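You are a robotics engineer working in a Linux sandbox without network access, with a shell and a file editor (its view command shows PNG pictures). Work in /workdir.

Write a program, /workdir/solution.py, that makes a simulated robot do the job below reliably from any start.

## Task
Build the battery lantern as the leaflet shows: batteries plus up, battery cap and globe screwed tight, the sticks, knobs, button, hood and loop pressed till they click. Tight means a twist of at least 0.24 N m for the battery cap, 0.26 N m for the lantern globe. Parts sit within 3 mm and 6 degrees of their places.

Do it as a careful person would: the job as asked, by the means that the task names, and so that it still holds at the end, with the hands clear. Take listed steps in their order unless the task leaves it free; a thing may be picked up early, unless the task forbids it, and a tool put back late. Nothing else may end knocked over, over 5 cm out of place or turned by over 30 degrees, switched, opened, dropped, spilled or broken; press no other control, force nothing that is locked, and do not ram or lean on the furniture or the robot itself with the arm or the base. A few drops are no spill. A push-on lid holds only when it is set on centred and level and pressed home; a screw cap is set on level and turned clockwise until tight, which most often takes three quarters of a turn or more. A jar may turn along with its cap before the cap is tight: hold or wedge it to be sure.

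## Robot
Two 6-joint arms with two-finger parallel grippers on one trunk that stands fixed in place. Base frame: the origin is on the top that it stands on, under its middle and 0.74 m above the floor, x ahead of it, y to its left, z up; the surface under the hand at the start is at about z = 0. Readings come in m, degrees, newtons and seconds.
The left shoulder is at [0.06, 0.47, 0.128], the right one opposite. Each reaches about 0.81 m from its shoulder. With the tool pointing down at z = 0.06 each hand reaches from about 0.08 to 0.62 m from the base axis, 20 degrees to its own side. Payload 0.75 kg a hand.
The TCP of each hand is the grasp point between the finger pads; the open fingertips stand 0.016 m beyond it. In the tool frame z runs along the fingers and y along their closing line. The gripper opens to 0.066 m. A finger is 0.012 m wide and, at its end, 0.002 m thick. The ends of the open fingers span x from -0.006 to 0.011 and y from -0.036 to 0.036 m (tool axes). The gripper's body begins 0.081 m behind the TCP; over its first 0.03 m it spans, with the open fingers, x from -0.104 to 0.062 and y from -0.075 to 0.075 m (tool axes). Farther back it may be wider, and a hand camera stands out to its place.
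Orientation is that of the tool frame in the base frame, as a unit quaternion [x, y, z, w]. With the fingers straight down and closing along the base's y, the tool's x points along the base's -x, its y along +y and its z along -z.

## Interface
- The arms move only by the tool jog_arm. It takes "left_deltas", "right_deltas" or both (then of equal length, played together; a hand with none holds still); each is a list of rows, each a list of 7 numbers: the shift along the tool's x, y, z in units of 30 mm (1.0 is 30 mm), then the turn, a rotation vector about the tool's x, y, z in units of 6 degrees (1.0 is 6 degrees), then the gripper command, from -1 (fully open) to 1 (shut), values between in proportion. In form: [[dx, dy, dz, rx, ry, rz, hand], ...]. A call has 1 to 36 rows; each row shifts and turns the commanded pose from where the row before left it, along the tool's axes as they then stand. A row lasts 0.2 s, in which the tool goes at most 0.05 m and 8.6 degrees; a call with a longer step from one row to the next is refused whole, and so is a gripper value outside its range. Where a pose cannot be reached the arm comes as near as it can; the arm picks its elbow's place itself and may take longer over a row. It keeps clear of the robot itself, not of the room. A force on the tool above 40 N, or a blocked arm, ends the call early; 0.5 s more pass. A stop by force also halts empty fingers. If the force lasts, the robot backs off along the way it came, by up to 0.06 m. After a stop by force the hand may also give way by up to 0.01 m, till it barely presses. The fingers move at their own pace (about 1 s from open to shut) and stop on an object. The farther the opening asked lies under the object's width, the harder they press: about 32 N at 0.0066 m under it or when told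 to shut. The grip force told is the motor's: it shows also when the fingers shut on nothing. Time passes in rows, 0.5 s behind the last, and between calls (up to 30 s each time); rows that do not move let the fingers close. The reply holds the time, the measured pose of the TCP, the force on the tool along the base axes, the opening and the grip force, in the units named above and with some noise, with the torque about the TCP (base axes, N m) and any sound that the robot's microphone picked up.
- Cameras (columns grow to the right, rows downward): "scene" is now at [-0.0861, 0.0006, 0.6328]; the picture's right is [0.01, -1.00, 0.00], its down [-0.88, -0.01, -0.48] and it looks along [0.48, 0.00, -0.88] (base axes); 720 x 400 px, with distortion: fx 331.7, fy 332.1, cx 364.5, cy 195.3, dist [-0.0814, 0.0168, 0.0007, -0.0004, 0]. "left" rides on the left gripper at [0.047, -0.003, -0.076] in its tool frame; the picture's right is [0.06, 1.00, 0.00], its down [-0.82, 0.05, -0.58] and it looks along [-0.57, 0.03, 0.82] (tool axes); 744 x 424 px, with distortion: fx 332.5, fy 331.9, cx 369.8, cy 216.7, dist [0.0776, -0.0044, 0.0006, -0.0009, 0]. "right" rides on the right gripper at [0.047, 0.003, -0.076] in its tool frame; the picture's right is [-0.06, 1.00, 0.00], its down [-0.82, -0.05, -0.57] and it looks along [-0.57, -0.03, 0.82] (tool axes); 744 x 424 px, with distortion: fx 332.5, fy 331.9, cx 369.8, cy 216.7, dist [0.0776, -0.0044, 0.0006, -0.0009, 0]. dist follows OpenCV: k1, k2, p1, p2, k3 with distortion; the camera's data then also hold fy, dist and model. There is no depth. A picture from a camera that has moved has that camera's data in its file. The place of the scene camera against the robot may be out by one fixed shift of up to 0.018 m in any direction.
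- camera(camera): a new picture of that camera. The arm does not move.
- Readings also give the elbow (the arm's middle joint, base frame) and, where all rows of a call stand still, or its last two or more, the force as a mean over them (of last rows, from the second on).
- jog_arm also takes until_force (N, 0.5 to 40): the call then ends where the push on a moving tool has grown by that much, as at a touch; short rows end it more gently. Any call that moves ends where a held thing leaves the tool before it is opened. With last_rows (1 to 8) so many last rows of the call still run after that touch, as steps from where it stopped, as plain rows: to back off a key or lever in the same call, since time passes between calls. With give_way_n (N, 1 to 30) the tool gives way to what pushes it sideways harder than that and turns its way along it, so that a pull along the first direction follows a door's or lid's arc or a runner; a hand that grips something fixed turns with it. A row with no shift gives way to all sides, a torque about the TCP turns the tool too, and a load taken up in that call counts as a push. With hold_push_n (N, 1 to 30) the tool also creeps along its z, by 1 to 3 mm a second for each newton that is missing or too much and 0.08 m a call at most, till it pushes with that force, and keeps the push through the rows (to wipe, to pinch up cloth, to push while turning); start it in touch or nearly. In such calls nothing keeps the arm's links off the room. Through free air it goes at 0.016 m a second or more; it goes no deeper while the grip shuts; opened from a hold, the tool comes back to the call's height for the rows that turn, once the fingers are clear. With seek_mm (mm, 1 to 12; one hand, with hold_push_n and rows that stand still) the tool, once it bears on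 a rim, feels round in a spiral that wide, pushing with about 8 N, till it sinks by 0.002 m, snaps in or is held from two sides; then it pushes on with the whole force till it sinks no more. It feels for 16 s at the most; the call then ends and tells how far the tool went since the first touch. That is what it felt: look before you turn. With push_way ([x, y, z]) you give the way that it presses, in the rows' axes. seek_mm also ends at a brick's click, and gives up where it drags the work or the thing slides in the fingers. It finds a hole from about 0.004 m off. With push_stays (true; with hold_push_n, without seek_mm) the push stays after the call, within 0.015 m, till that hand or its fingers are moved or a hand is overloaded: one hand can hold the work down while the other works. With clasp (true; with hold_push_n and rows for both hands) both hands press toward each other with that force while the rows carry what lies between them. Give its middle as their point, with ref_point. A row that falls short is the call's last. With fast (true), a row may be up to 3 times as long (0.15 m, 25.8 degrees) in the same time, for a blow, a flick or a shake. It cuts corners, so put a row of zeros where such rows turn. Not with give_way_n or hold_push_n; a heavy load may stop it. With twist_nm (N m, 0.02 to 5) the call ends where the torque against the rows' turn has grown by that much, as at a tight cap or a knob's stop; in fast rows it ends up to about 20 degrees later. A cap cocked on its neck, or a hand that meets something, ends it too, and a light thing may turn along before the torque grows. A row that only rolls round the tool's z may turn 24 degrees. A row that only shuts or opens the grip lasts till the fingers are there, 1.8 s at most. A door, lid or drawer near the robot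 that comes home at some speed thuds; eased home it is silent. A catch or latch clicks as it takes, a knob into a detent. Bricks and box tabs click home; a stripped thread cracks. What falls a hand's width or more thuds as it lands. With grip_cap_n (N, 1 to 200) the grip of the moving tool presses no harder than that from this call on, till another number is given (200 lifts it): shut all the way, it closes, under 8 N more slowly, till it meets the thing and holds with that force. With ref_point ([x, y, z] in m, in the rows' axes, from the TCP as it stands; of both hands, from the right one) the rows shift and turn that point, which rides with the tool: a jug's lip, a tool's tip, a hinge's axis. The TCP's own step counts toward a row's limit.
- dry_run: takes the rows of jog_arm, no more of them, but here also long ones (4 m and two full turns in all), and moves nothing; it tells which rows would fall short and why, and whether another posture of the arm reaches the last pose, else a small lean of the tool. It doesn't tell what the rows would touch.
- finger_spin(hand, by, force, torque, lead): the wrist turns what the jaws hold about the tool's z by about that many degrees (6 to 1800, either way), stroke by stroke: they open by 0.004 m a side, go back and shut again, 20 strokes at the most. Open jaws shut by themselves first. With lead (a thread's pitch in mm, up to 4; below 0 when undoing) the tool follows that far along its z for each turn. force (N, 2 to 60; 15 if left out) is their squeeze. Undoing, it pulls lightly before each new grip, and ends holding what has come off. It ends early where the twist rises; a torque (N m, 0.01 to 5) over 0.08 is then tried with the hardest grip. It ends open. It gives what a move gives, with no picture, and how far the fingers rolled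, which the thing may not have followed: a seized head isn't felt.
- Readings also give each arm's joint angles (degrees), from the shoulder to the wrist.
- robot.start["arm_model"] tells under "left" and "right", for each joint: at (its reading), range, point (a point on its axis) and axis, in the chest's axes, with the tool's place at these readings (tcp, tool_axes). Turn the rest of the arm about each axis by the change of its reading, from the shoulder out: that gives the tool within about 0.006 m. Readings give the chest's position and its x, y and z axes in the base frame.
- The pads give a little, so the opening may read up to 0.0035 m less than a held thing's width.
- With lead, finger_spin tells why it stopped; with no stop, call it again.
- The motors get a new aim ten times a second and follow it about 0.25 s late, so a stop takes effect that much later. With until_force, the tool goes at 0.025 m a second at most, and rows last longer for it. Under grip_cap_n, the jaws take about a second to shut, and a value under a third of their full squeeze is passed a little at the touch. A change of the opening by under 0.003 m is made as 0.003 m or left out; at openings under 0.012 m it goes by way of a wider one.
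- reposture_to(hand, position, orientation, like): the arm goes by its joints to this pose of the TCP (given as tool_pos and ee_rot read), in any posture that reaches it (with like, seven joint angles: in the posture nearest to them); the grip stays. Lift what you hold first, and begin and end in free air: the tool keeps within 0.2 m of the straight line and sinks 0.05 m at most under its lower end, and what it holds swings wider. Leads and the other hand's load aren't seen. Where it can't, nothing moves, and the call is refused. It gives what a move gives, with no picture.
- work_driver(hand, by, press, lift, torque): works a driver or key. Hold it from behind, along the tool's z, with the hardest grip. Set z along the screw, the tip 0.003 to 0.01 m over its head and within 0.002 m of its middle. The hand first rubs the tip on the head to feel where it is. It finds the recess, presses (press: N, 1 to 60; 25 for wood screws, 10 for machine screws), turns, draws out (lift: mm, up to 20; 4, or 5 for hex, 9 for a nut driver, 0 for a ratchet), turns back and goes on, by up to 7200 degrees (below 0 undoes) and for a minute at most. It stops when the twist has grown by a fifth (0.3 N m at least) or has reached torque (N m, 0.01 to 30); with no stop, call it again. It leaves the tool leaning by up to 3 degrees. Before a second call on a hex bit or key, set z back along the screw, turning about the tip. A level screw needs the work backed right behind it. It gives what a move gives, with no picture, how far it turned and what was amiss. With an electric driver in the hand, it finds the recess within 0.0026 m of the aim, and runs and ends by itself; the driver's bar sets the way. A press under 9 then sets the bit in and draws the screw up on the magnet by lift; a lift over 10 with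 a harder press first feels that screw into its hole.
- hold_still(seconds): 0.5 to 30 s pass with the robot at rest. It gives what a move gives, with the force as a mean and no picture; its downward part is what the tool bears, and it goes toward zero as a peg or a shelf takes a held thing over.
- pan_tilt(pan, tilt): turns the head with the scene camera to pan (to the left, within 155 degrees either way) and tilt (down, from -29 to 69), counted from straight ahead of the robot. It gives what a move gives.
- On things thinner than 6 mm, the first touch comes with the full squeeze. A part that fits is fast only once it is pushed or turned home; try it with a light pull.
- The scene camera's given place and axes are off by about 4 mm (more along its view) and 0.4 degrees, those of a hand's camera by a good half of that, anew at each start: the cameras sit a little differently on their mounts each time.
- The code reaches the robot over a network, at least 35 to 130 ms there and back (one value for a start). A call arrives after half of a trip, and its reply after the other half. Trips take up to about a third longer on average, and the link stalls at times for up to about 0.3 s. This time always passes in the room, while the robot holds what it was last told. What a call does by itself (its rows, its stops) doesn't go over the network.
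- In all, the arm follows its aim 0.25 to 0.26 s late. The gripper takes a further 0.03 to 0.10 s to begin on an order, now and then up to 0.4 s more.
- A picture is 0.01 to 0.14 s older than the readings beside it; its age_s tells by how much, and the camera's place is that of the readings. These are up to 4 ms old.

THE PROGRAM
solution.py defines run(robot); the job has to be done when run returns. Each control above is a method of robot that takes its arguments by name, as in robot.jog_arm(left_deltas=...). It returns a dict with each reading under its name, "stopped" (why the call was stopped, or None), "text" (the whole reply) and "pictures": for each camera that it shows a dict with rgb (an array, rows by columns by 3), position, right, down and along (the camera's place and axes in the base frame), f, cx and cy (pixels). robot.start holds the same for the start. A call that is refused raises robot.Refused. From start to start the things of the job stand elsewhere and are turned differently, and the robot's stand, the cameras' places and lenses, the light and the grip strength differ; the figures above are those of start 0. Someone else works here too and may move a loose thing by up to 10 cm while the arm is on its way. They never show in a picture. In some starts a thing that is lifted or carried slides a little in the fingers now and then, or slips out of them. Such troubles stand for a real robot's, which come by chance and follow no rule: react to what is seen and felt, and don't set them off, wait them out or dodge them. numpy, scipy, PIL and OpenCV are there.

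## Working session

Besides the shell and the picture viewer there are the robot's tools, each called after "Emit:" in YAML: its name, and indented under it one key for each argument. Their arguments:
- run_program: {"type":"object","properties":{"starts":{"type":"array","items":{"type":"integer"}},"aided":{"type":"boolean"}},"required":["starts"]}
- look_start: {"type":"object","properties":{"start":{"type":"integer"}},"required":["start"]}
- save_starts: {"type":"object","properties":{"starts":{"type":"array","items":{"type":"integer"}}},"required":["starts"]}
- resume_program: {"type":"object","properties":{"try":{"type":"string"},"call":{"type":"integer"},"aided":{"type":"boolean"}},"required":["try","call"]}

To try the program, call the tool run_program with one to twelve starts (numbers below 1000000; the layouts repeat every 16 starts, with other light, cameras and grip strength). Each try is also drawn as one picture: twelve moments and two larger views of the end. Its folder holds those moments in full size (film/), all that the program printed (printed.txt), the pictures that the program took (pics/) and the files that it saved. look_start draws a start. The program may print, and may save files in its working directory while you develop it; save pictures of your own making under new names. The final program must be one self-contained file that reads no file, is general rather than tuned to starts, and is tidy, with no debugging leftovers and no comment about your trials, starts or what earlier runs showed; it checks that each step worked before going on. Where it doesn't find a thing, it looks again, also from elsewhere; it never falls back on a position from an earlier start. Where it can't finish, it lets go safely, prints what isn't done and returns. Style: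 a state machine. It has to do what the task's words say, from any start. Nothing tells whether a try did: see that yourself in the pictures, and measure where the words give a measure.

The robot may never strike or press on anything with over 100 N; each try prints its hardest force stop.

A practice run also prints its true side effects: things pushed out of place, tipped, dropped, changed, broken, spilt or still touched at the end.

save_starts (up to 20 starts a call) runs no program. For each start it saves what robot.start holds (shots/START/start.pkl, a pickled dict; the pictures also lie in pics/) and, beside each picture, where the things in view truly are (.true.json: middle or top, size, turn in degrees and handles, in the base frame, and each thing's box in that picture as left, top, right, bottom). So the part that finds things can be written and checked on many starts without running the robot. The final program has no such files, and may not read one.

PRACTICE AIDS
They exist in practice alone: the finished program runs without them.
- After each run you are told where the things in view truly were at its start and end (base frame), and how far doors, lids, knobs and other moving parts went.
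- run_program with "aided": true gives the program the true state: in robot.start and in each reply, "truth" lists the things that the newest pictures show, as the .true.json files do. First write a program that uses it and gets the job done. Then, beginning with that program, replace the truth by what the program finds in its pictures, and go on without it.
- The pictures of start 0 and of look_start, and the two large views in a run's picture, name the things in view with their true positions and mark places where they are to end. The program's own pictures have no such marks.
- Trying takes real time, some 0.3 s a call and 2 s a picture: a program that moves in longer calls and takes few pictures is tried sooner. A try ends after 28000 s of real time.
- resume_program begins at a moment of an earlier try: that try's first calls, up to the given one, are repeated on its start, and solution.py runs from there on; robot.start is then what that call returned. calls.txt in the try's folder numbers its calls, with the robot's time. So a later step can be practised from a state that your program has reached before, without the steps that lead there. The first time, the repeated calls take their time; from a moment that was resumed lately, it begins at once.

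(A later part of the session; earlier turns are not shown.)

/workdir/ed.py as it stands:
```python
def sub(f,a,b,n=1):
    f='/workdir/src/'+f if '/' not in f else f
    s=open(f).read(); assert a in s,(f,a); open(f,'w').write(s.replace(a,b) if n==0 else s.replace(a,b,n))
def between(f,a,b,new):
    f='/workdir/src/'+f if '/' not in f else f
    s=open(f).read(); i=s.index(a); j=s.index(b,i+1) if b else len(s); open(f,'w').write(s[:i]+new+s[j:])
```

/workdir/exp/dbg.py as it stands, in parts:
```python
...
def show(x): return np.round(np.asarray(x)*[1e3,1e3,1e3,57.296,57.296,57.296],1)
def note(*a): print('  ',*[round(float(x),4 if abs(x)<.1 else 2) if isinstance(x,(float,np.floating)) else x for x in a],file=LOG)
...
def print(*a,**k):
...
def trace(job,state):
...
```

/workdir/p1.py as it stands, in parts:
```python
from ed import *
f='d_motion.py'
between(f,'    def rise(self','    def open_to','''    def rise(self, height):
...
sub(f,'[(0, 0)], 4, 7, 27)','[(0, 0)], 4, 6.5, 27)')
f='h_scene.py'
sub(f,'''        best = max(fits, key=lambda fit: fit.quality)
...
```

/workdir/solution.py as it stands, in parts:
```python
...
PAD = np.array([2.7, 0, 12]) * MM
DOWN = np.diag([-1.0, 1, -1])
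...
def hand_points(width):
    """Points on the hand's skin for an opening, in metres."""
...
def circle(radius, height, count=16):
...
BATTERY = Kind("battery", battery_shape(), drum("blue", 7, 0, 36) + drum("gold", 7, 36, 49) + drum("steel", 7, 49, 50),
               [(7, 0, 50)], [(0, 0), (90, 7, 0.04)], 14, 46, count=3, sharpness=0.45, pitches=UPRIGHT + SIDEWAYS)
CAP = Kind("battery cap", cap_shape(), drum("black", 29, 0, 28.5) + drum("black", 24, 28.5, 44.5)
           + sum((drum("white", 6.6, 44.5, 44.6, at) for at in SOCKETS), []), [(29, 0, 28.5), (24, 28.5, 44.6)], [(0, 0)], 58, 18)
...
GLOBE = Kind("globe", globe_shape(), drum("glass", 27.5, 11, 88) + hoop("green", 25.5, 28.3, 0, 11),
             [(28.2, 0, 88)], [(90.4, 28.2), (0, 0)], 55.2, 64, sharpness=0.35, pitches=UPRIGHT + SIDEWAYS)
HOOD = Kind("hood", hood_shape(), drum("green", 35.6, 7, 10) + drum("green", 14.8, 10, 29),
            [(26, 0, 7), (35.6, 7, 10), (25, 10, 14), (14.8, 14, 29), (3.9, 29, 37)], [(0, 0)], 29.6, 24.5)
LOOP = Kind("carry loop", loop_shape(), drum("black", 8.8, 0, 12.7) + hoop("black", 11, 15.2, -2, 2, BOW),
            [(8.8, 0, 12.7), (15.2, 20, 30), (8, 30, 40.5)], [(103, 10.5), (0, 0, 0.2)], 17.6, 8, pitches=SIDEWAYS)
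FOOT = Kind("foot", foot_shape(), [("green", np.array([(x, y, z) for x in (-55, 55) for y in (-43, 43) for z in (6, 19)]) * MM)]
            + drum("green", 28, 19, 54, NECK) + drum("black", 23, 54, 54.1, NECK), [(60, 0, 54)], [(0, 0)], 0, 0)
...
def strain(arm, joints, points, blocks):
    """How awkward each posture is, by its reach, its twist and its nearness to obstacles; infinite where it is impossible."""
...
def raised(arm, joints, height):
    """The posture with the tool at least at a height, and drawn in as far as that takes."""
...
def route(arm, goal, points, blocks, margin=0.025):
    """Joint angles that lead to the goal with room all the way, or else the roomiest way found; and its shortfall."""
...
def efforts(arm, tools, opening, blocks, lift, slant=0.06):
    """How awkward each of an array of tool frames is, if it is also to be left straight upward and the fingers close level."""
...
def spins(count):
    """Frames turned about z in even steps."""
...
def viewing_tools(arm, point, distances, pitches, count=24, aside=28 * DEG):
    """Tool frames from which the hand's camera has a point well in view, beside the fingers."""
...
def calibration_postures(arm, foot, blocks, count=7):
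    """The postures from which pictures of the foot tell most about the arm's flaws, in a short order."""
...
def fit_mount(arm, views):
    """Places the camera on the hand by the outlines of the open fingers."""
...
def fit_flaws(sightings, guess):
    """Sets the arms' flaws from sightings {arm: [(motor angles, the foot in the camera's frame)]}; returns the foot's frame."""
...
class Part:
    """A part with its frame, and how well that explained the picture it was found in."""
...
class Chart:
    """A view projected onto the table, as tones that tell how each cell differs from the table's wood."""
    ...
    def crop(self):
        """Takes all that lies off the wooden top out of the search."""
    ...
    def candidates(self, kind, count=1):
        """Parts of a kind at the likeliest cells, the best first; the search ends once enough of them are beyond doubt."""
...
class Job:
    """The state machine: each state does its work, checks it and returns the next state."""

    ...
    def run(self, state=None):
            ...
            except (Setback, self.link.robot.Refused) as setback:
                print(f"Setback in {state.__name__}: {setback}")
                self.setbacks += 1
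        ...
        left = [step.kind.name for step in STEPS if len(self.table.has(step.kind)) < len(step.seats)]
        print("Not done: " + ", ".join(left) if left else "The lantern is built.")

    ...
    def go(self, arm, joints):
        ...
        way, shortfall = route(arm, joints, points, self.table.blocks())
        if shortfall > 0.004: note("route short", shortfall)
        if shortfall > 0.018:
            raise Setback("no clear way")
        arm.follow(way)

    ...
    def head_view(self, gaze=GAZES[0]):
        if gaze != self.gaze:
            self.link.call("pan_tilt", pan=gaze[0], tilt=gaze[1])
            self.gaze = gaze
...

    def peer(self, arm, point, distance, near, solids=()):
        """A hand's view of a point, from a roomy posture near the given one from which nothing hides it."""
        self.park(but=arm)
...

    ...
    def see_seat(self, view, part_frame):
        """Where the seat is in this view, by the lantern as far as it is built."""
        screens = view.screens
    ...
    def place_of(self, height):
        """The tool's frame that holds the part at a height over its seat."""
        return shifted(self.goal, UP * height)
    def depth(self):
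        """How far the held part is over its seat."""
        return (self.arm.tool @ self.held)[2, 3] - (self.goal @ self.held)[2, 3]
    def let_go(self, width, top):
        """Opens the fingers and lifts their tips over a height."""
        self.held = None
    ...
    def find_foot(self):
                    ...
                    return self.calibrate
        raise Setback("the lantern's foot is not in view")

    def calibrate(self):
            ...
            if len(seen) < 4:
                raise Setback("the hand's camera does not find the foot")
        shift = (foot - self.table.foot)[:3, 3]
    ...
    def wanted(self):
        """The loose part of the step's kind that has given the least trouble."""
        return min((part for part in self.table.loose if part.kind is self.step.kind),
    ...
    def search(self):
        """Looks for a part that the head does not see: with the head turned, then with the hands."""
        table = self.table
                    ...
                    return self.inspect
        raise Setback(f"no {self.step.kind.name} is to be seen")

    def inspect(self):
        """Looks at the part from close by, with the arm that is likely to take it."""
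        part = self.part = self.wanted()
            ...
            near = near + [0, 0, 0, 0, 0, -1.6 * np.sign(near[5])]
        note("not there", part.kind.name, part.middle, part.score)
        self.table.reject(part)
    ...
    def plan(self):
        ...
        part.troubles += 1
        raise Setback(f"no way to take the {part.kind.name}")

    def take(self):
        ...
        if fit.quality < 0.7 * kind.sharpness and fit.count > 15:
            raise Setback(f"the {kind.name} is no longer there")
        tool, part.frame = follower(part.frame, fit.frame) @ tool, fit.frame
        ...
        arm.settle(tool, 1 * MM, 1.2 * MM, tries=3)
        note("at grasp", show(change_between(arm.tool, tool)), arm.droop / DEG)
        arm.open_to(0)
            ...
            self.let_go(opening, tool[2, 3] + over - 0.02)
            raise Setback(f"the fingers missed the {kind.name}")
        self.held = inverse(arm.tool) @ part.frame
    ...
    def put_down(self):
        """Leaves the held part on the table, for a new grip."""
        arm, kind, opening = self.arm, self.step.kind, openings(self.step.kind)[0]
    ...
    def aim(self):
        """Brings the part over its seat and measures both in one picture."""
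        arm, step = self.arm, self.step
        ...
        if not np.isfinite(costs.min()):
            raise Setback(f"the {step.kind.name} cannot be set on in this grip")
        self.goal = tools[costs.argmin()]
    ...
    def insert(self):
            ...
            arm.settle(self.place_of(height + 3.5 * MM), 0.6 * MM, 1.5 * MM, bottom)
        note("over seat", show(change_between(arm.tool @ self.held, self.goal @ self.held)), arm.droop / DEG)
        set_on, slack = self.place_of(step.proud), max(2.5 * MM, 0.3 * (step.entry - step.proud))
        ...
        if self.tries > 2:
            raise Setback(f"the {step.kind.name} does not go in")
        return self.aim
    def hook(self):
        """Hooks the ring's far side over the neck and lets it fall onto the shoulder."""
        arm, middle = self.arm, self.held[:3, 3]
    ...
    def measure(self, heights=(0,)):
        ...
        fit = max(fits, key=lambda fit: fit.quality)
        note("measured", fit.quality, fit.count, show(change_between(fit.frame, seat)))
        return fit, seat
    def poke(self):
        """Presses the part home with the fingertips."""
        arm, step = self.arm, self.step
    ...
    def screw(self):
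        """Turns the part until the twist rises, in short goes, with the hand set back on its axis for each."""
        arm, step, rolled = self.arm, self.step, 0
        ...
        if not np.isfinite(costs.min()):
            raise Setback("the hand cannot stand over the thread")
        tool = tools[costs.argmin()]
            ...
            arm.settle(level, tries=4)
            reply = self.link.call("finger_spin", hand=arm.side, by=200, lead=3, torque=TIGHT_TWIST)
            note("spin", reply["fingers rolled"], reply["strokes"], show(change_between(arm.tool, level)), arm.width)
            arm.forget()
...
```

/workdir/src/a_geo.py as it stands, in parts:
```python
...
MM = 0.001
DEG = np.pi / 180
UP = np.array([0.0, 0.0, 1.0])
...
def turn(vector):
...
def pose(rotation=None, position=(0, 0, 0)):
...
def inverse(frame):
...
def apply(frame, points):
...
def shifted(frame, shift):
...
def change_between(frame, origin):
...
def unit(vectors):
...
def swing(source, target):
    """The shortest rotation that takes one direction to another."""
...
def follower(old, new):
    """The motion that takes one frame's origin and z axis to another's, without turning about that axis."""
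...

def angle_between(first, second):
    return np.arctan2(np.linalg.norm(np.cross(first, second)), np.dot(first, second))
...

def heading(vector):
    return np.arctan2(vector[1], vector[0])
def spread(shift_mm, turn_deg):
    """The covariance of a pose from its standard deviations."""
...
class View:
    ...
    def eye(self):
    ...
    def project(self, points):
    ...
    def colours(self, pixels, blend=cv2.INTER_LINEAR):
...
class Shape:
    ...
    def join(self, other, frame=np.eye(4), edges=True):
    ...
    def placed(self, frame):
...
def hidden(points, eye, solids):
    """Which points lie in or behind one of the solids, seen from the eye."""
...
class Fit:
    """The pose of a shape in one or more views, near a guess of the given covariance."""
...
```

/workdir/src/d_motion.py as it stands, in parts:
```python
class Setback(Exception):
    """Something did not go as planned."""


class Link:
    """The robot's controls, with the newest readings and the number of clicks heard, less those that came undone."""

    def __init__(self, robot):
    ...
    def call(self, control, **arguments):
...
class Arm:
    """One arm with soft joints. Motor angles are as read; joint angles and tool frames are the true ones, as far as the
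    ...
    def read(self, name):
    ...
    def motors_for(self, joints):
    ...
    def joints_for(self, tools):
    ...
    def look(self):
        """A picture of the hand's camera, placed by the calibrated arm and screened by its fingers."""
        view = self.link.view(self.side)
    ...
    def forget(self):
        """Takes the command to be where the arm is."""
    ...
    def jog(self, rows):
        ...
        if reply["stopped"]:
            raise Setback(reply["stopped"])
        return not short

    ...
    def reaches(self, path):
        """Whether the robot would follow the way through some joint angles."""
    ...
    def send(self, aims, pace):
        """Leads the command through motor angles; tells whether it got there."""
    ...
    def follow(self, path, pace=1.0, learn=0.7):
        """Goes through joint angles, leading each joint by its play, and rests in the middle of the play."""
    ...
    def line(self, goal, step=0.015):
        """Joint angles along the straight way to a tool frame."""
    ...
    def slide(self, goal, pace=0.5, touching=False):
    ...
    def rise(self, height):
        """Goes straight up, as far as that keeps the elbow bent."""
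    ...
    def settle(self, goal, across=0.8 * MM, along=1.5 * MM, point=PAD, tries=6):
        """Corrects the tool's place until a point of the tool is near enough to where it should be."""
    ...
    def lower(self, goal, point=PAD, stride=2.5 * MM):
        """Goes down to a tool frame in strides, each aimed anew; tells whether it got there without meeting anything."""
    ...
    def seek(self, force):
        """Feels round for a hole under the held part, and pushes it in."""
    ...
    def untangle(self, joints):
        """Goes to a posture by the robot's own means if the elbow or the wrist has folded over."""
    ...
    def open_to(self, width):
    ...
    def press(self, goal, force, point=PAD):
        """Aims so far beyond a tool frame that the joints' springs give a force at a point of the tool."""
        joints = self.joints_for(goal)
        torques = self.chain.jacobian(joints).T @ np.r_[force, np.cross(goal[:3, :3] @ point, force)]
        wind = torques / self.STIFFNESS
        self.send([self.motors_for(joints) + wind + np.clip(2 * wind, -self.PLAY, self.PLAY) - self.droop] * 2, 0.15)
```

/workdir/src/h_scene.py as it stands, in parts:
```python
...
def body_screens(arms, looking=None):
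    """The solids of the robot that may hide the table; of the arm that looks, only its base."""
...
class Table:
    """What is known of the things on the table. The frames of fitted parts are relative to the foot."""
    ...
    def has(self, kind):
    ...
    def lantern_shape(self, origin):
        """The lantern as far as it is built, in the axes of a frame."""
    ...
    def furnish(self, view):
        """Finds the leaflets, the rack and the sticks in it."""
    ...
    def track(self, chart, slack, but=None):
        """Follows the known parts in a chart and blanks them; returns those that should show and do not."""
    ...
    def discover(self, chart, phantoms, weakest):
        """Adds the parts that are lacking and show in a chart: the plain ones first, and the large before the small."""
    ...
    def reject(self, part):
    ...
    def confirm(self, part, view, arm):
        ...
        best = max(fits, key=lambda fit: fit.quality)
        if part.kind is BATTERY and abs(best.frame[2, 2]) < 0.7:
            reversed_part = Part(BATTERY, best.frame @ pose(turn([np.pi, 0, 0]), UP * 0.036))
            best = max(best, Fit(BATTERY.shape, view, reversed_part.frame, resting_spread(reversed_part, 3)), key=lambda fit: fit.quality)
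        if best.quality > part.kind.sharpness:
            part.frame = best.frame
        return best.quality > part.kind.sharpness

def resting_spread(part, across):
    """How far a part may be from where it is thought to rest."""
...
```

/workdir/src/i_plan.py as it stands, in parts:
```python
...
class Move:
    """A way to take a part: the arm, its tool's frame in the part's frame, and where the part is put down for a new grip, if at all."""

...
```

```bash
cd /workdir && cat > p2.py <<'E'
from ed import *
sub('d_motion.py','''    """Something did not go as planned."""
''','''    """Something did not go as planned."""


class Overload(Setback):
    """The force on the tool, or a blocked arm, has ended a move."""
''')
sub('d_motion.py','''            raise Setback(reply["stopped"])
''','''            raise (Setback if "left the tool" in reply["stopped"] else Overload)(reply["stopped"])
''')
sub('d_motion.py','''        """Aims so far beyond a tool frame that the joints' springs give a force at a point of the tool."""
''','''        """Aims so far beyond a tool frame that the joints' springs give a force at a point; tells whether the robot bore it."""
''')
sub('d_motion.py','''        self.send([self.motors_for(joints) + wind + np.clip(2 * wind, -self.PLAY, self.PLAY) - self.droop] * 2, 0.15)
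''','''        try:
            return self.send([self.motors_for(joints) + wind + np.clip(2 * wind, -self.PLAY, self.PLAY) - self.droop] * 2, 0.15)
        except Overload:
            return False
''')
between('h_scene.py','''        if part.kind is BATTERY and abs(best.frame[2, 2]) < 0.7:''','''        if best.quality > part.kind.sharpness:
            part.frame''','''        if part.kind is BATTERY and abs(best.frame[2, 2]) < 0.7:
            reverse = Part(BATTERY, best.frame @ pose(turn([np.pi, 0, 0]), UP * 0.036))
            if goldenness(view, reverse.frame) > goldenness(view, best.frame):
                best = Fit(BATTERY.shape, view, reverse.frame, resting_spread(reverse, 3))
''')
sub('h_scene.py','''def resting_spread(''','''def goldenness(view, frame):
    """How yellow a picture is where a lying battery's plus end would be."""
    axis = apply(frame, np.linspace(0.038, 0.047, 8)[:, None] * UP)
    aside = unit(np.cross(view.eye - axis[0], frame[:3, 2]))
    skin = axis[:, None] + np.linspace(-3, 3, 5)[:, None] * MM * aside + 6 * MM * np.cross(frame[:3, 2], aside)
    return np.median(np.log(view.colours(view.project(skin.reshape(-1, 3))) + 12) @ [-1, 2, -1])


def resting_spread(''')
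between('a_geo.py','def angle_between','def heading','')
E
python p2.py && cat > src/j_job.py <<'E'

# ---------------------------------------------------------------- the job

GAZES = [(0, 62), (35, 58), (-35, 58), (0, 45)]
TIGHT_TWIST = 0.36
PUSHES = (7, 12, 18, 24, 30, 35)
TIPS = np.array([2.7, 0, 16]) * MM
CROWNS = {HOOD: (0.016, 0.029), LOOP: (0.008, 0.0127)}
PATIENCE = 10


def parking(arm):
    return arm.joints_for(pose(DOWN, [0.3, 0.52 * np.sign(arm.chain.shoulder[1]), 0.24]))


class Job:
    """The state machine: each state does its work, checks it and returns the next state."""

    def __init__(self, robot):
        self.link = Link(robot)
        self.arms = [Arm(self.link, side) for side in ("left", "right")]
        self.table = Table(self.arms)
        self.head_shift, self.gaze, self.scent = np.zeros(3), None, np.array([0.35, 0.1, 0])
        self.arm, self.step, self.seat, self.part, self.move = self.arms[0], None, None, None, None
        self.held = self.goal = self.lookout = None
        self.resume, self.setbacks, self.tries, self.clicks = self.start, 0, 0, 0
        self.sharpness, self.reviewed = 0, False

    def run(self, state=None):
        state = state or self.start
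        while state:
            trace(self, state)
            try:
                state = state()
            except (Setback, self.link.robot.Refused) as setback:
                print(f"Setback in {state.__name__}: {setback}")
                self.setbacks += 1
                state = self.recover if self.setbacks < PATIENCE + 4 else None
        left = [step.kind.name for step in STEPS if len(self.table.has(step.kind)) < len(step.seats)]
        print("Not done: " + ", ".join(left) if left else "The lantern is built.")

    # ---- moves and looks that the states share

    @property
    def holding(self):
        return self.held is not None and self.arm.width > max(0.3 * self.step.kind.width, self.step.kind.width - 6 * MM)

    @property
    def clicked(self):
        return self.link.clicks > self.clicks

    def go(self, arm, joints):
        points = hand_points(max(arm.width, 0.033 * (1 - arm.grip)))
        if self.held is not None and arm is self.arm:
            points = np.vstack([points, apply(self.held, self.step.kind.points)])
        way, shortfall = route(arm, joints, points, self.table.blocks())
        if shortfall > 0.004: note("route short", shortfall)
        if shortfall > 0.018:
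            raise Setback("no clear way")
        arm.follow(way)

    def park(self, but=None):
        for arm in self.arms:
            if arm is not but and abs(arm.joints - parking(arm)).max() > 5 * DEG:
                self.go(arm, parking(arm))

    def head_view(self, gaze=GAZES[0]):
        if gaze != self.gaze:
            self.link.call("pan_tilt", pan=gaze[0], tilt=gaze[1])
            self.gaze = gaze
        view = self.link.view("scene")
        view.frame = shifted(view.frame, self.head_shift)
        return view

    def peer(self, arm, point, distance, near, solids=(), pitches=(-40, -25, -10, 5, 20)):
        """A hand's view of a point, from a roomy posture near the given one from which nothing hides it."""
        self.park(but=arm)
        tools = viewing_tools(arm, point, (distance, distance + 0.03), pitches, 18, 22 * DEG)
        joints = arm.joints_for(tools)
        costs = strain(arm, joints, hand_points(0.066), self.table.blocks()) + 3 * np.nan_to_num(((joints - near) ** 2).sum(1))
        best = [index for index in np.argsort(costs)[:24] if np.isfinite(costs[index])]
        probes = point + circle(0.008, 0, 6)
        best.sort(key=lambda index: costs[index] + 12 * hidden(probes, (tools[index] @ arm.mount)[:3, 3], solids).mean())
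        for index in best[:8]:
            if arm.reaches([raised(arm, joints[index], 0.14), joints[index]]):
                arm.grip = -1.0
                self.go(arm, joints[index])
                return arm.look()
        return None

    def see_held(self, view, widely=False):
        """Measures how the part sits in the fingers, if it shows about as plainly as before; returns how plainly."""
        axes = np.kron(np.eye(2), view.tool[:3, :3])
        kind, guess = self.step.kind, view.tool @ self.held
        fit = Fit(kind.shape, view, guess, axes @ spread([2, 0.3, 1], [0.5, 3, 10]) @ axes.T)
        if widely and fit.quality < max(kind.sharpness, 0.85 * self.sharpness):
            pads = apply(view.tool, PAD)
            tilted = [pose(turn(view.tool[:3, 1] * angle * DEG), pads) @ shifted(guess, -pads) for angle in range(-24, 25, 8)]
            fits = [Fit(kind.shape, view, frame, axes @ spread([5, 0.3, 5], [0.5, 6, 10]) @ axes.T, search=20) for frame in tilted]
            fit = max([fit] + [other for other in fits if other.quality > fit.quality + 0.1], key=lambda fit: fit.quality)
        note("held", fit.quality, fit.count, show(change_between(inverse(view.tool) @ fit.frame, self.held)), self.arm.width)
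        if fit.quality > (0.3 if widely else 0.72 * self.sharpness):
            self.held = inverse(view.tool) @ fit.frame
        return fit.quality

    def see_seat(self, view, part_frame):
        """Where the seat is in this view, by the lantern as far as it is built."""
        screens = view.screens
        view.screens = screens + self.step.kind.shape.placed(part_frame) + self.table.solids()
        fit = Fit(self.table.lantern_shape(self.seat), view, self.seat, spread([1.8, 1.8, 0.3], 0.25), scales=(6, 4, 3, 2, 1.5, 1, 1))
        view.screens = screens
        note("seat", fit.quality, fit.count, show(change_between(fit.frame, self.seat)), np.sqrt(np.diag(fit.covariance))[:3] * 1e3)
        return fit.frame if fit.quality > 0.25 else self.seat

    def see_fitted(self, view, heights):
        """The fit of the part on the lantern at one of some heights, and its seat in the same view."""
        kind, seat = self.step.kind, self.see_seat(view, self.seat)
        view.screens = view.screens + self.table.lantern_shape(seat).placed(seat)
        turns = spins(24)[:8] if kind is CAP else spins(1)
        fits = [Fit(kind.shape, view, shifted(seat, UP * height) @ spin, spread([1.5, 1.5, 2], [1.5, 1.5, 10]), scales=(5, 4, 3, 2, 1, 1))
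                for height in heights for spin in turns]
        fit = max(fits, key=lambda fit: fit.quality)
        note("measured", fit.quality, fit.count, show(change_between(fit.frame, seat)))
        return fit, seat

    def place_of(self, height):
        """The tool's frame that holds the part at a height over its seat."""
        return shifted(self.goal, UP * height)

    def depth(self):
        """How far the held part is over its seat."""
        return (self.arm.tool @ self.held)[2, 3] - (self.goal @ self.held)[2, 3]

    def let_go(self, width, top):
        """Opens the fingers and lifts their tips over a height."""
        self.held = None
        self.arm.open_to(width)
        self.arm.rise(max(top - apply(self.arm.tool, hand_points(width))[:, 2].min(), 0) + 0.012)

    # ---- getting ready

    def start(self):
        for arm in self.arms:
            arm.grip = -1.0
            arm.follow([parking(arm)])
        return self.find_foot

    def find_foot(self):
        for gaze in GAZES:
            view = self.head_view(gaze)
            for found in Chart(view, body_screens(self.arms)).candidates(FOOT)[:1]:
                fit = Fit(FOOT.shape, view, found.frame, spread(10, [0.4, 0.4, 3]), scales=(3, 2, 1.5, 1, 1))
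                if found.score > 0.45 and fit.quality > 0.4:
                    self.head_shift = self.head_shift - UP * fit.frame[2, 3]
                    self.table.foot = pose(turn(UP * heading(fit.frame[:3, 0])), fit.frame[:3, 3] * [1, 1, 0])
                    view = self.head_view()
                    self.table.furnish(view)
                    self.table.survey(view)
                    self.resume = self.calibrate
                    return self.calibrate
        raise Setback("the lantern's foot is not in view")

    def calibrate(self):
        foot, sightings = self.table.foot, {arm: [] for arm in self.arms}
        for arm, seen in sightings.items():
            self.arm, views = arm, []
            postures = calibration_postures(arm, foot, self.table.blocks())
            for joints in postures:
                self.go(arm, joints)
                views.append(arm.look())
                fit = Fit(FOOT.shape, views[-1], foot, spread(10, 3), search=80 if len(seen) < 3 else 25, scales=(8, 6, 5, 4, 3, 2, 1.5, 1, 1))
                if fit.quality > 0.45:
                    seen.append((views[-1].motors, inverse(views[-1].frame) @ fit.frame))
                if len(views) in (1, len(postures)):
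                    fit_mount(arm, views)
                foot = fit_flaws(sightings, foot)
            self.park()
            note("calibrated", len(seen), arm.flaws / DEG, foot[:3, 3])
            if len(seen) < 4:
                raise Setback("the hand's camera does not find the foot")
        shift = (foot - self.table.foot)[:3, 3]
        self.head_shift = self.head_shift + shift
        self.table.shift(shift)
        self.table.foot, self.resume = foot, self.survey
        return self.choose

    def choose(self):
        self.step = next((step for step in STEPS if len(self.table.has(step.kind)) < len(step.seats)), None)
        if self.step is None:
            return self.finish
        self.seat, self.setbacks = next_seat(self.table, self.step), 0
        return self.survey

    # ---- finding and taking a part

    def wanted(self):
        """The loose part of the step's kind that has given the least trouble."""
        return min((part for part in self.table.loose if part.kind is self.step.kind),
                   key=lambda part: part.troubles - part.score, default=None)

    def survey(self):
        self.park()
        self.table.survey(self.head_view())
        return self.inspect if self.wanted() else self.search

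    def search(self):
        """Looks for a part that the head does not see: with the head turned, then with the hands."""
        table = self.table
        for gaze in GAZES[1:3]:
            chart = table.chart(self.head_view(gaze))
            chart.crop()
            table.track(chart, np.inf)
            table.discover(chart, table.phantoms, 0.55)
            if self.wanted():
                return self.inspect
        spots = [np.array([x, y, 0]) for x in (0.06, 0.24, 0.42, 0.58) for y in np.arange(-0.6, 0.61, 0.2)]
        for spot in sorted(spots, key=lambda spot: np.linalg.norm(spot - self.scent)):
            self.arm = min(self.arms, key=lambda arm: np.linalg.norm(arm.chain.shoulder - spot))
            view = self.peer(self.arm, spot, 0.28, self.arm.joints_for(pose(DOWN, [0.3, spot[1], 0.2])), table.screens())
            if view:
                chart = table.chart(view, self.arm, middle=spot, half=(0.3, 0.3))
                chart.crop()
                table.track(chart, np.inf)
                table.discover(chart, [part for part in table.phantoms if part.troubles > 1], 0.5)
                if self.wanted():
                    return self.inspect
        raise Setback(f"no {self.step.kind.name} is to be seen")

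    def inspect(self):
        """Looks at the part from close by, with the arm that is likely to take it."""
        part = self.part = self.wanted()
        guesses = moves(self.table, self.step, part, self.seat, 1)
        self.arm = guesses[0].arm if guesses else min(self.arms, key=lambda arm: np.linalg.norm(arm.chain.shoulder - part.middle))
        near = self.arm.joints_for(part.frame @ guesses[0].grasp) if guesses else self.arm.joints
        solids = self.table.solids(part) + self.table.screens()
        for _ in range(2):
            view = self.peer(self.arm, part.middle, 0.15 + part.kind.height / 3, near, solids)
            if view and self.table.confirm(part, view, self.arm):
                return self.plan
            near = near + [0, 0, 0, 0, 0, -1.6 * np.sign(near[5])]
        note("not there", part.kind.name, part.middle, part.score)
        self.table.reject(part)
        return self.survey

    def plan(self):
        part = self.part
        for move in moves(self.table, self.step, part, self.seat):
            grasp = part.frame @ move.grasp
            if move.arm.reaches(move.arm.joints_for(np.array([shifted(grasp, UP * height) for height in (0.05, 0)]))):
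                self.move, self.arm = move, move.arm
                note("plan", move.arm.side, "pitch", np.arctan2(move.grasp[2, 0], -move.grasp[2, 2]) / DEG, "cost", move.cost, "at", part.middle, part.lying, None if move.stop is None else move.stop[:3, 3])
                self.park(but=self.arm)
                return self.take
        part.troubles += 1
        raise Setback(f"no way to take the {part.kind.name}")

    def take(self):
        arm, part, kind = self.arm, self.part, self.step.kind
        opening, tool = openings(kind)[0], part.frame @ self.move.grasp
        over = apply(part.frame, kind.points)[:, 2].max() - apply(tool, hand_points(opening))[:, 2].min() + 0.01
        arm.grip = 1 - opening / 0.033
        self.go(arm, arm.joints_for(shifted(tool, UP * over)))
        arm.settle(shifted(tool, UP * over), 1.5 * MM, 3 * MM, tries=2)
        view = arm.look()
        view.screens += self.table.solids(part)
        fit = max((Fit(kind.shape, view, part.frame, resting_spread(part, 3), search=reach) for reach in (0, 25)), key=lambda fit: fit.quality)
        note("hover", fit.quality, fit.count, show(change_between(fit.frame, part.frame)), fit.frame[:3, 3] * 1e3)
        part.troubles += 1
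        if fit.quality < 0.7 * kind.sharpness and fit.count > 15:
            raise Setback(f"the {kind.name} is no longer there")
        tool, part.frame = follower(part.frame, fit.frame) @ tool, fit.frame
        arm.settle(shifted(tool, UP * over), 2 * MM, 4 * MM, tries=2)
        if not arm.lower(shifted(tool, UP * 2 * MM), stride=10 * MM) and arm.tool[2, 3] > tool[2, 3] + 4 * MM:
            raise Setback("something is in the fingers' way")
        arm.settle(tool, 1 * MM, 1.2 * MM, tries=3)
        note("at grasp", show(change_between(arm.tool, tool)), arm.droop / DEG)
        arm.open_to(0)
        note("width", arm.width)
        if abs(arm.width + 1.2 * MM - kind.width) > min(3 * MM, 0.6 * kind.width):
            self.let_go(opening, tool[2, 3] + over - 0.02)
            raise Setback(f"the fingers missed the {kind.name}")
        self.held = inverse(arm.tool) @ part.frame
        self.held[1, 3] -= apply(self.held, UP * kind.level)[1] + kind.aside
        self.table.loose.remove(part)
        arm.rise(0.035)
        self.lookout, self.sharpness, self.tries = arm.joints, 0, 0
        return self.review

    def review(self):
        """Sees how the part sits in the fingers, against the plain table."""
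        self.reviewed = self.sharpness > 0
        if self.reviewed:
            self.go(self.arm, self.lookout)
        self.sharpness = self.see_held(self.arm.look(), widely=True)
        if not self.holding:
            raise Setback(f"the {self.step.kind.name} is not in the fingers")
        return self.aim if self.move.stop is None else self.put_down

    def laying_tool(self):
        """A tool frame that leaves the held part on the bare table: in a true rest if that can be, else leaning or just over it."""
        arm, kind, blocks = self.arm, self.step.kind, self.table.blocks()
        nearby = list(table_rests(kind, free_spots(self.table, self.part, [arm.tool[:3, 3]])))
        for lean, gap in ((0, 0), (0, 4), (8, 0), (-8, 0), (20, 4), (-20, 4), (45, 10), (-45, 10), (90, 20), (-90, 20)):
            for rests in ([] if self.move.stop is None else [self.move.stop[None]]) + nearby:
                tools = pose(None, UP * gap * MM) @ laying_tools(kind, self.held, rests, lean * DEG)
                costs = efforts(arm, tools, openings(kind)[0], blocks, 0.03, 0.45)
                for index in np.argsort(costs)[:4]:
                    if np.isfinite(costs[index]) and arm.reaches(arm.joints_for(np.array([shifted(tools[index], UP * 0.03), tools[index]]))):
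                        note("laying", lean, gap, costs[index])
                        return tools[index]
        raise Setback(f"no place to put the {kind.name} down")

    def put_down(self):
        """Leaves the held part on the table, for a new grip."""
        arm, part, tool = self.arm, self.part, self.laying_tool()
        self.go(arm, arm.joints_for(shifted(tool, UP * 0.022)))
        if arm.lower(shifted(tool, UP * 5 * MM), stride=9 * MM):
            arm.lower(shifted(tool, -UP * 1.5 * MM))
        part.frame, part.moves, part.troubles, part.score = tool @ self.held, part.moves + 1, 0, 1
        part.frame = settled(part)
        note("put down", show(change_between(arm.tool, tool)), part.middle)
        self.table.loose.append(part)
        self.let_go(openings(part.kind)[0], apply(part.frame, part.kind.points)[:, 2].max())
        return self.survey if self.setbacks < PATIENCE else self.finish

    # ---- fitting it

    def aim(self):
        """Brings the part over its seat and measures both in one picture."""
        arm, step, blocks = self.arm, self.step, self.table.blocks()
        tools = self.seat @ step.turns @ inverse(self.held)
        costs = efforts(arm, pose(None, UP * step.proud) @ tools, openings(step.kind)[1], blocks, step.clear - step.proud + 0.012, 0.3)
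        if not np.isfinite(costs.min()):
            raise Setback(f"the {step.kind.name} cannot be set on in this grip")
        self.goal, planned = tools[costs.argmin()], self.held
        posts = np.array([shifted(self.place_of(step.clear + 0.012), self.goal[:3, 1] * side * step.peek) for side in (-1, 1)])
        post = posts[efforts(arm, posts, arm.width, blocks, 0, 1).argmin()]
        self.go(arm, arm.joints_for(post))
        arm.settle(post, 2 * MM, 2 * MM, tries=2)
        view = arm.look()
        if self.see_held(view) < 0.72 * self.sharpness and not self.reviewed:
            return self.review
        seat = self.see_seat(view, view.tool @ self.held)
        if step.kind is LOOP:
            self.goal = seat @ inverse(self.seat) @ self.goal @ planned @ inverse(self.held)
        else:
            self.goal = follower(self.goal @ self.held, seat) @ self.goal
        if step.peek:
            arm.slide(self.place_of(step.clear + 0.012))
        self.clicks = self.link.clicks
        return self.hook if step.fastening == "hook" else self.insert

    def insert(self):
        """Lowers the part into its seat; where it meets a rim, it is lifted and tried again, and at last it feels its way."""
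        arm, step, bottom = self.arm, self.step, self.held[:3, 3]
        for feeling in (False, False, True):
            arm.slide(self.place_of(step.clear + 4.5 * MM))
            arm.settle(self.place_of(step.clear + 4.5 * MM), 0.7 * MM, 2 * MM, bottom, tries=3)
            note("over seat", show(change_between(arm.tool @ self.held, self.goal @ self.held)), arm.droop / DEG)
            stages = ((step.clear - 3 * MM, 2.5 * MM), (step.home + 4 * MM, 8 * MM), (step.proud - 1.5 * MM, 2.5 * MM))
            if not all(arm.lower(self.place_of(height), bottom, stride) for height, stride in stages) and feeling and self.depth() > step.home:
                arm.seek(7)
                arm.lower(self.place_of(step.proud - 1.5 * MM), bottom)
            note("set on", feeling, show(change_between(arm.tool @ self.held, self.goal @ self.held)), arm.read("force"))
            if self.depth() < step.home or self.clicked:
                return self.push if step.fastening == "click" else self.release
        arm.slide(self.place_of(step.clear + 0.01))
        self.tries += 1
        if self.tries > 2:
            raise Setback(f"the {step.kind.name} does not go in")
        return self.review

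    def hook(self):
        """Hooks the ring's far side over the neck and lets it fall onto the shoulder."""
        arm, middle = self.arm, self.held[:3, 3]
        ring = self.place_of(self.step.clear) @ self.held
        away = unit((ring[:3, 3] - apply(self.goal, PAD)) * [1, 1, 0])
        tool = pose(turn(np.cross(UP, away) * 6 * DEG) @ ring[:3, :3], ring[:3, 3]) @ inverse(self.held)
        arm.slide(shifted(tool, UP * 8 * MM + away * 2 * MM))
        arm.settle(shifted(tool, UP * 8 * MM + away * 2 * MM), point=middle)
        arm.slide(shifted(tool, -UP * 2 * MM + away * 2 * MM), touching=True)
        for sink in (3 * MM, 4 * MM):
            arm.press(shifted(tool, -UP * sink), -2 * UP - 1.5 * away, middle)
        note("hooked", show(change_between(arm.tool @ self.held, self.goal @ self.held)))
        self.let_go(0.012, ring[2, 3] + 0.02)
        return self.verify

    def push(self):
        """Presses harder and harder until the part clicks, and then eases off without pulling."""
        for force in PUSHES:
            if self.clicked or not self.arm.press(self.place_of(self.depth()), -force * UP, self.held[:3, 3]):
                break
            note("push", force, show(change_between(self.arm.tool @ self.held, self.goal @ self.held)), self.arm.read("force"))
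        self.arm.press(self.arm.tool, -4 * UP, self.held[:3, 3])
        note("eased", show(change_between(self.arm.tool @ self.held, self.goal @ self.held)), self.arm.read("force"))
        return self.release

    def release(self):
        step = self.step
        opening = openings(step.kind)[step.kind not in (LOOP, CAP, GLOBE)] + 0.012 * (step.kind is LOOP)
        self.let_go(opening, self.seat[2, 3] + step.proud + step.kind.height)
        self.tries = 0
        if step.fastening == "click" and not self.clicked:
            return self.poke
        return self.screw if step.fastening == "screw" else self.verify

    def poke(self):
        """Presses the part home with the fingertips."""
        arm, step = self.arm, self.step
        arm.open_to(0.066)
        seat = self.see_seat(arm.look(), self.seat)
        opening, crown = CROWNS.get(step.kind, (0, step.kind.height))
        leans = [turn([0, pitch * DEG, 0]) @ DOWN for pitch in (-20, -10, 0, 10, 20)]
        turns = spins(4)[1::2] if step.kind is LOOP else spins(24)
        tools = shifted(seat, UP * (crown + step.proud)) @ turns[:, None] @ np.array([pose(lean, -lean @ TIPS) for lean in leans])
        costs = efforts(arm, tools, max(opening, 0.012), [block for block in self.table.blocks()], 0.012)
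        if np.isfinite(costs.min()):
            tool = tools[np.unravel_index(costs.argmin(), costs.shape)]
            above = shifted(tool, UP * (step.kind.height - crown + 0.012))
            arm.open_to(opening)
            self.go(arm, arm.joints_for(above))
            arm.settle(above, point=TIPS)
            if arm.lower(shifted(tool, UP * 4 * MM), TIPS, 5 * MM):
                arm.lower(shifted(tool, -UP * 2 * MM), TIPS)
            for force in PUSHES if arm.tool[2, 3] < tool[2, 3] + 6 * MM else ():
                if self.clicked or not arm.press(shifted(tool, UP * (arm.tool - tool)[2, 3]), -force * UP, TIPS):
                    break
                note("poke", force, show(change_between(arm.tool, tool)), arm.read("force"))
            arm.press(arm.tool, 0 * UP)
            arm.slide(above)
        return self.verify

    def screw(self):
        """Turns the part until the twist rises, in short goes, with the hand set back on its axis for each."""
        arm, step, rolled = self.arm, self.step, 0
        arm.open_to(0.066)
        fit, seat = self.see_fitted(arm.look(), (step.proud,))
        tools = seat @ spins(24) @ pose(DOWN, UP * (step.kind.height - 0.014 + step.proud))
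        costs = efforts(arm, tools, 0.066, self.table.blocks(), 0.012)
        if not np.isfinite(costs.min()):
            raise Setback("the hand cannot stand over the thread")
        tool = tools[costs.argmin()]
        above = shifted(tool, UP * 0.038)
        self.go(arm, arm.line(above)[-1])
        arm.settle(above, 1.2 * MM, 4 * MM, tries=3)
        stops = 0
        while stops < 2 and rolled < 1500:
            level = shifted(tool, -UP * min(rolled / 360 * 3 * MM, step.proud))
            arm.slide(level)
            arm.settle(level, tries=4)
            reply = self.link.call("finger_spin", hand=arm.side, by=200, lead=3, torque=TIGHT_TWIST)
            note("spin", reply["fingers rolled"], reply["strokes"], show(change_between(arm.tool, level)), arm.width)
            arm.forget()
            arm.open_to(0.066)
            rolled += reply["fingers rolled"]
            stops = stops + 1 if "twist" in reply["text"] else 0
        self.let_go(0.066, seat[2, 3] + step.kind.height)
        return self.verify

    def verify(self):
        """Sees that the part is in its seat, if need be also from the side."""
        arm, step, kind = self.arm, self.step, self.step.kind
        arm.open_to(0.066)
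        view = arm.look()
        for _ in range(2):
            fit, seat = self.see_fitted(view, (0, step.proud) if step.proud > 3 * MM else (0,))
            miss = change_between(fit.frame, seat)
            seen = fit.quality > 0.8 * kind.sharpness
            if self.clicked or seen and np.linalg.norm(miss[:2]) < 3 * MM and miss[2] < 4 * MM and np.linalg.norm(miss[3:5]) < 6 * DEG:
                local = inverse(self.table.foot) @ self.seat
                spin = heading((inverse(seat) @ fit.frame)[:3, 0]) if kind is CAP else 0
                self.table.fitted.append(Part(kind, local @ pose(turn(UP * spin))))
                return self.choose
            view = self.peer(arm, apply(self.seat, kind.middle), 0.15 + kind.height / 3, arm.joints, pitches=(-10, -25)) or view
        if seen:
            self.table.loose.append(Part(kind, fit.frame))
        raise Setback(f"the {kind.name} is not in its seat")

    # ---- endings

    def recover(self):
        """Gets the hand free and, if it still holds a part, leaves that on the table."""
        arm = self.arm
        if self.holding:
            arm.rise(0.03)
            self.move.stop = None
            return self.put_down
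        if self.held is not None:
            self.held, self.scent = None, arm.tool[:3, 3] * [1, 1, 0]
        arm.open_to(min(arm.width + 0.008, 0.066))
        arm.untangle(parking(arm))
        arm.rise(0.05)
        return self.resume if self.setbacks < PATIENCE else self.finish

    def finish(self):
        self.park()
        return None


def run(robot):
    Job(robot).run()
E
cat >> src/i_plan.py <<'E'


def settled(part):
    """The rest on the table that a part falls into from its frame."""
    rest = max((rest for rest, _ in part.kind.rests), key=lambda rest: -abs(rest[2, 2] - part.frame[2, 2]))
    if abs(rest[2, 2]) > 0.7:
        return pose(swing(part.frame[:3, 2], rest[:3, 2]) @ part.frame[:3, :3], part.frame[:3, 3] * [1, 1, 0] + rest[:3, 3])
    return pose(turn(UP * heading(part.frame[:3, 2])), part.frame[:3, 3] * [1, 1, 0]) @ rest
E
sed -i 's/\[block for block in self.table.blocks()\]/self.table.blocks()/' src/j_job.py
python build.py exp/dbg.py && python -c "
import ast;ast.parse(open('solution.py').read())" && python -m pyflakes solution.py 2>&1 | head
```

```text
python3.13: No module named pyflakes
```

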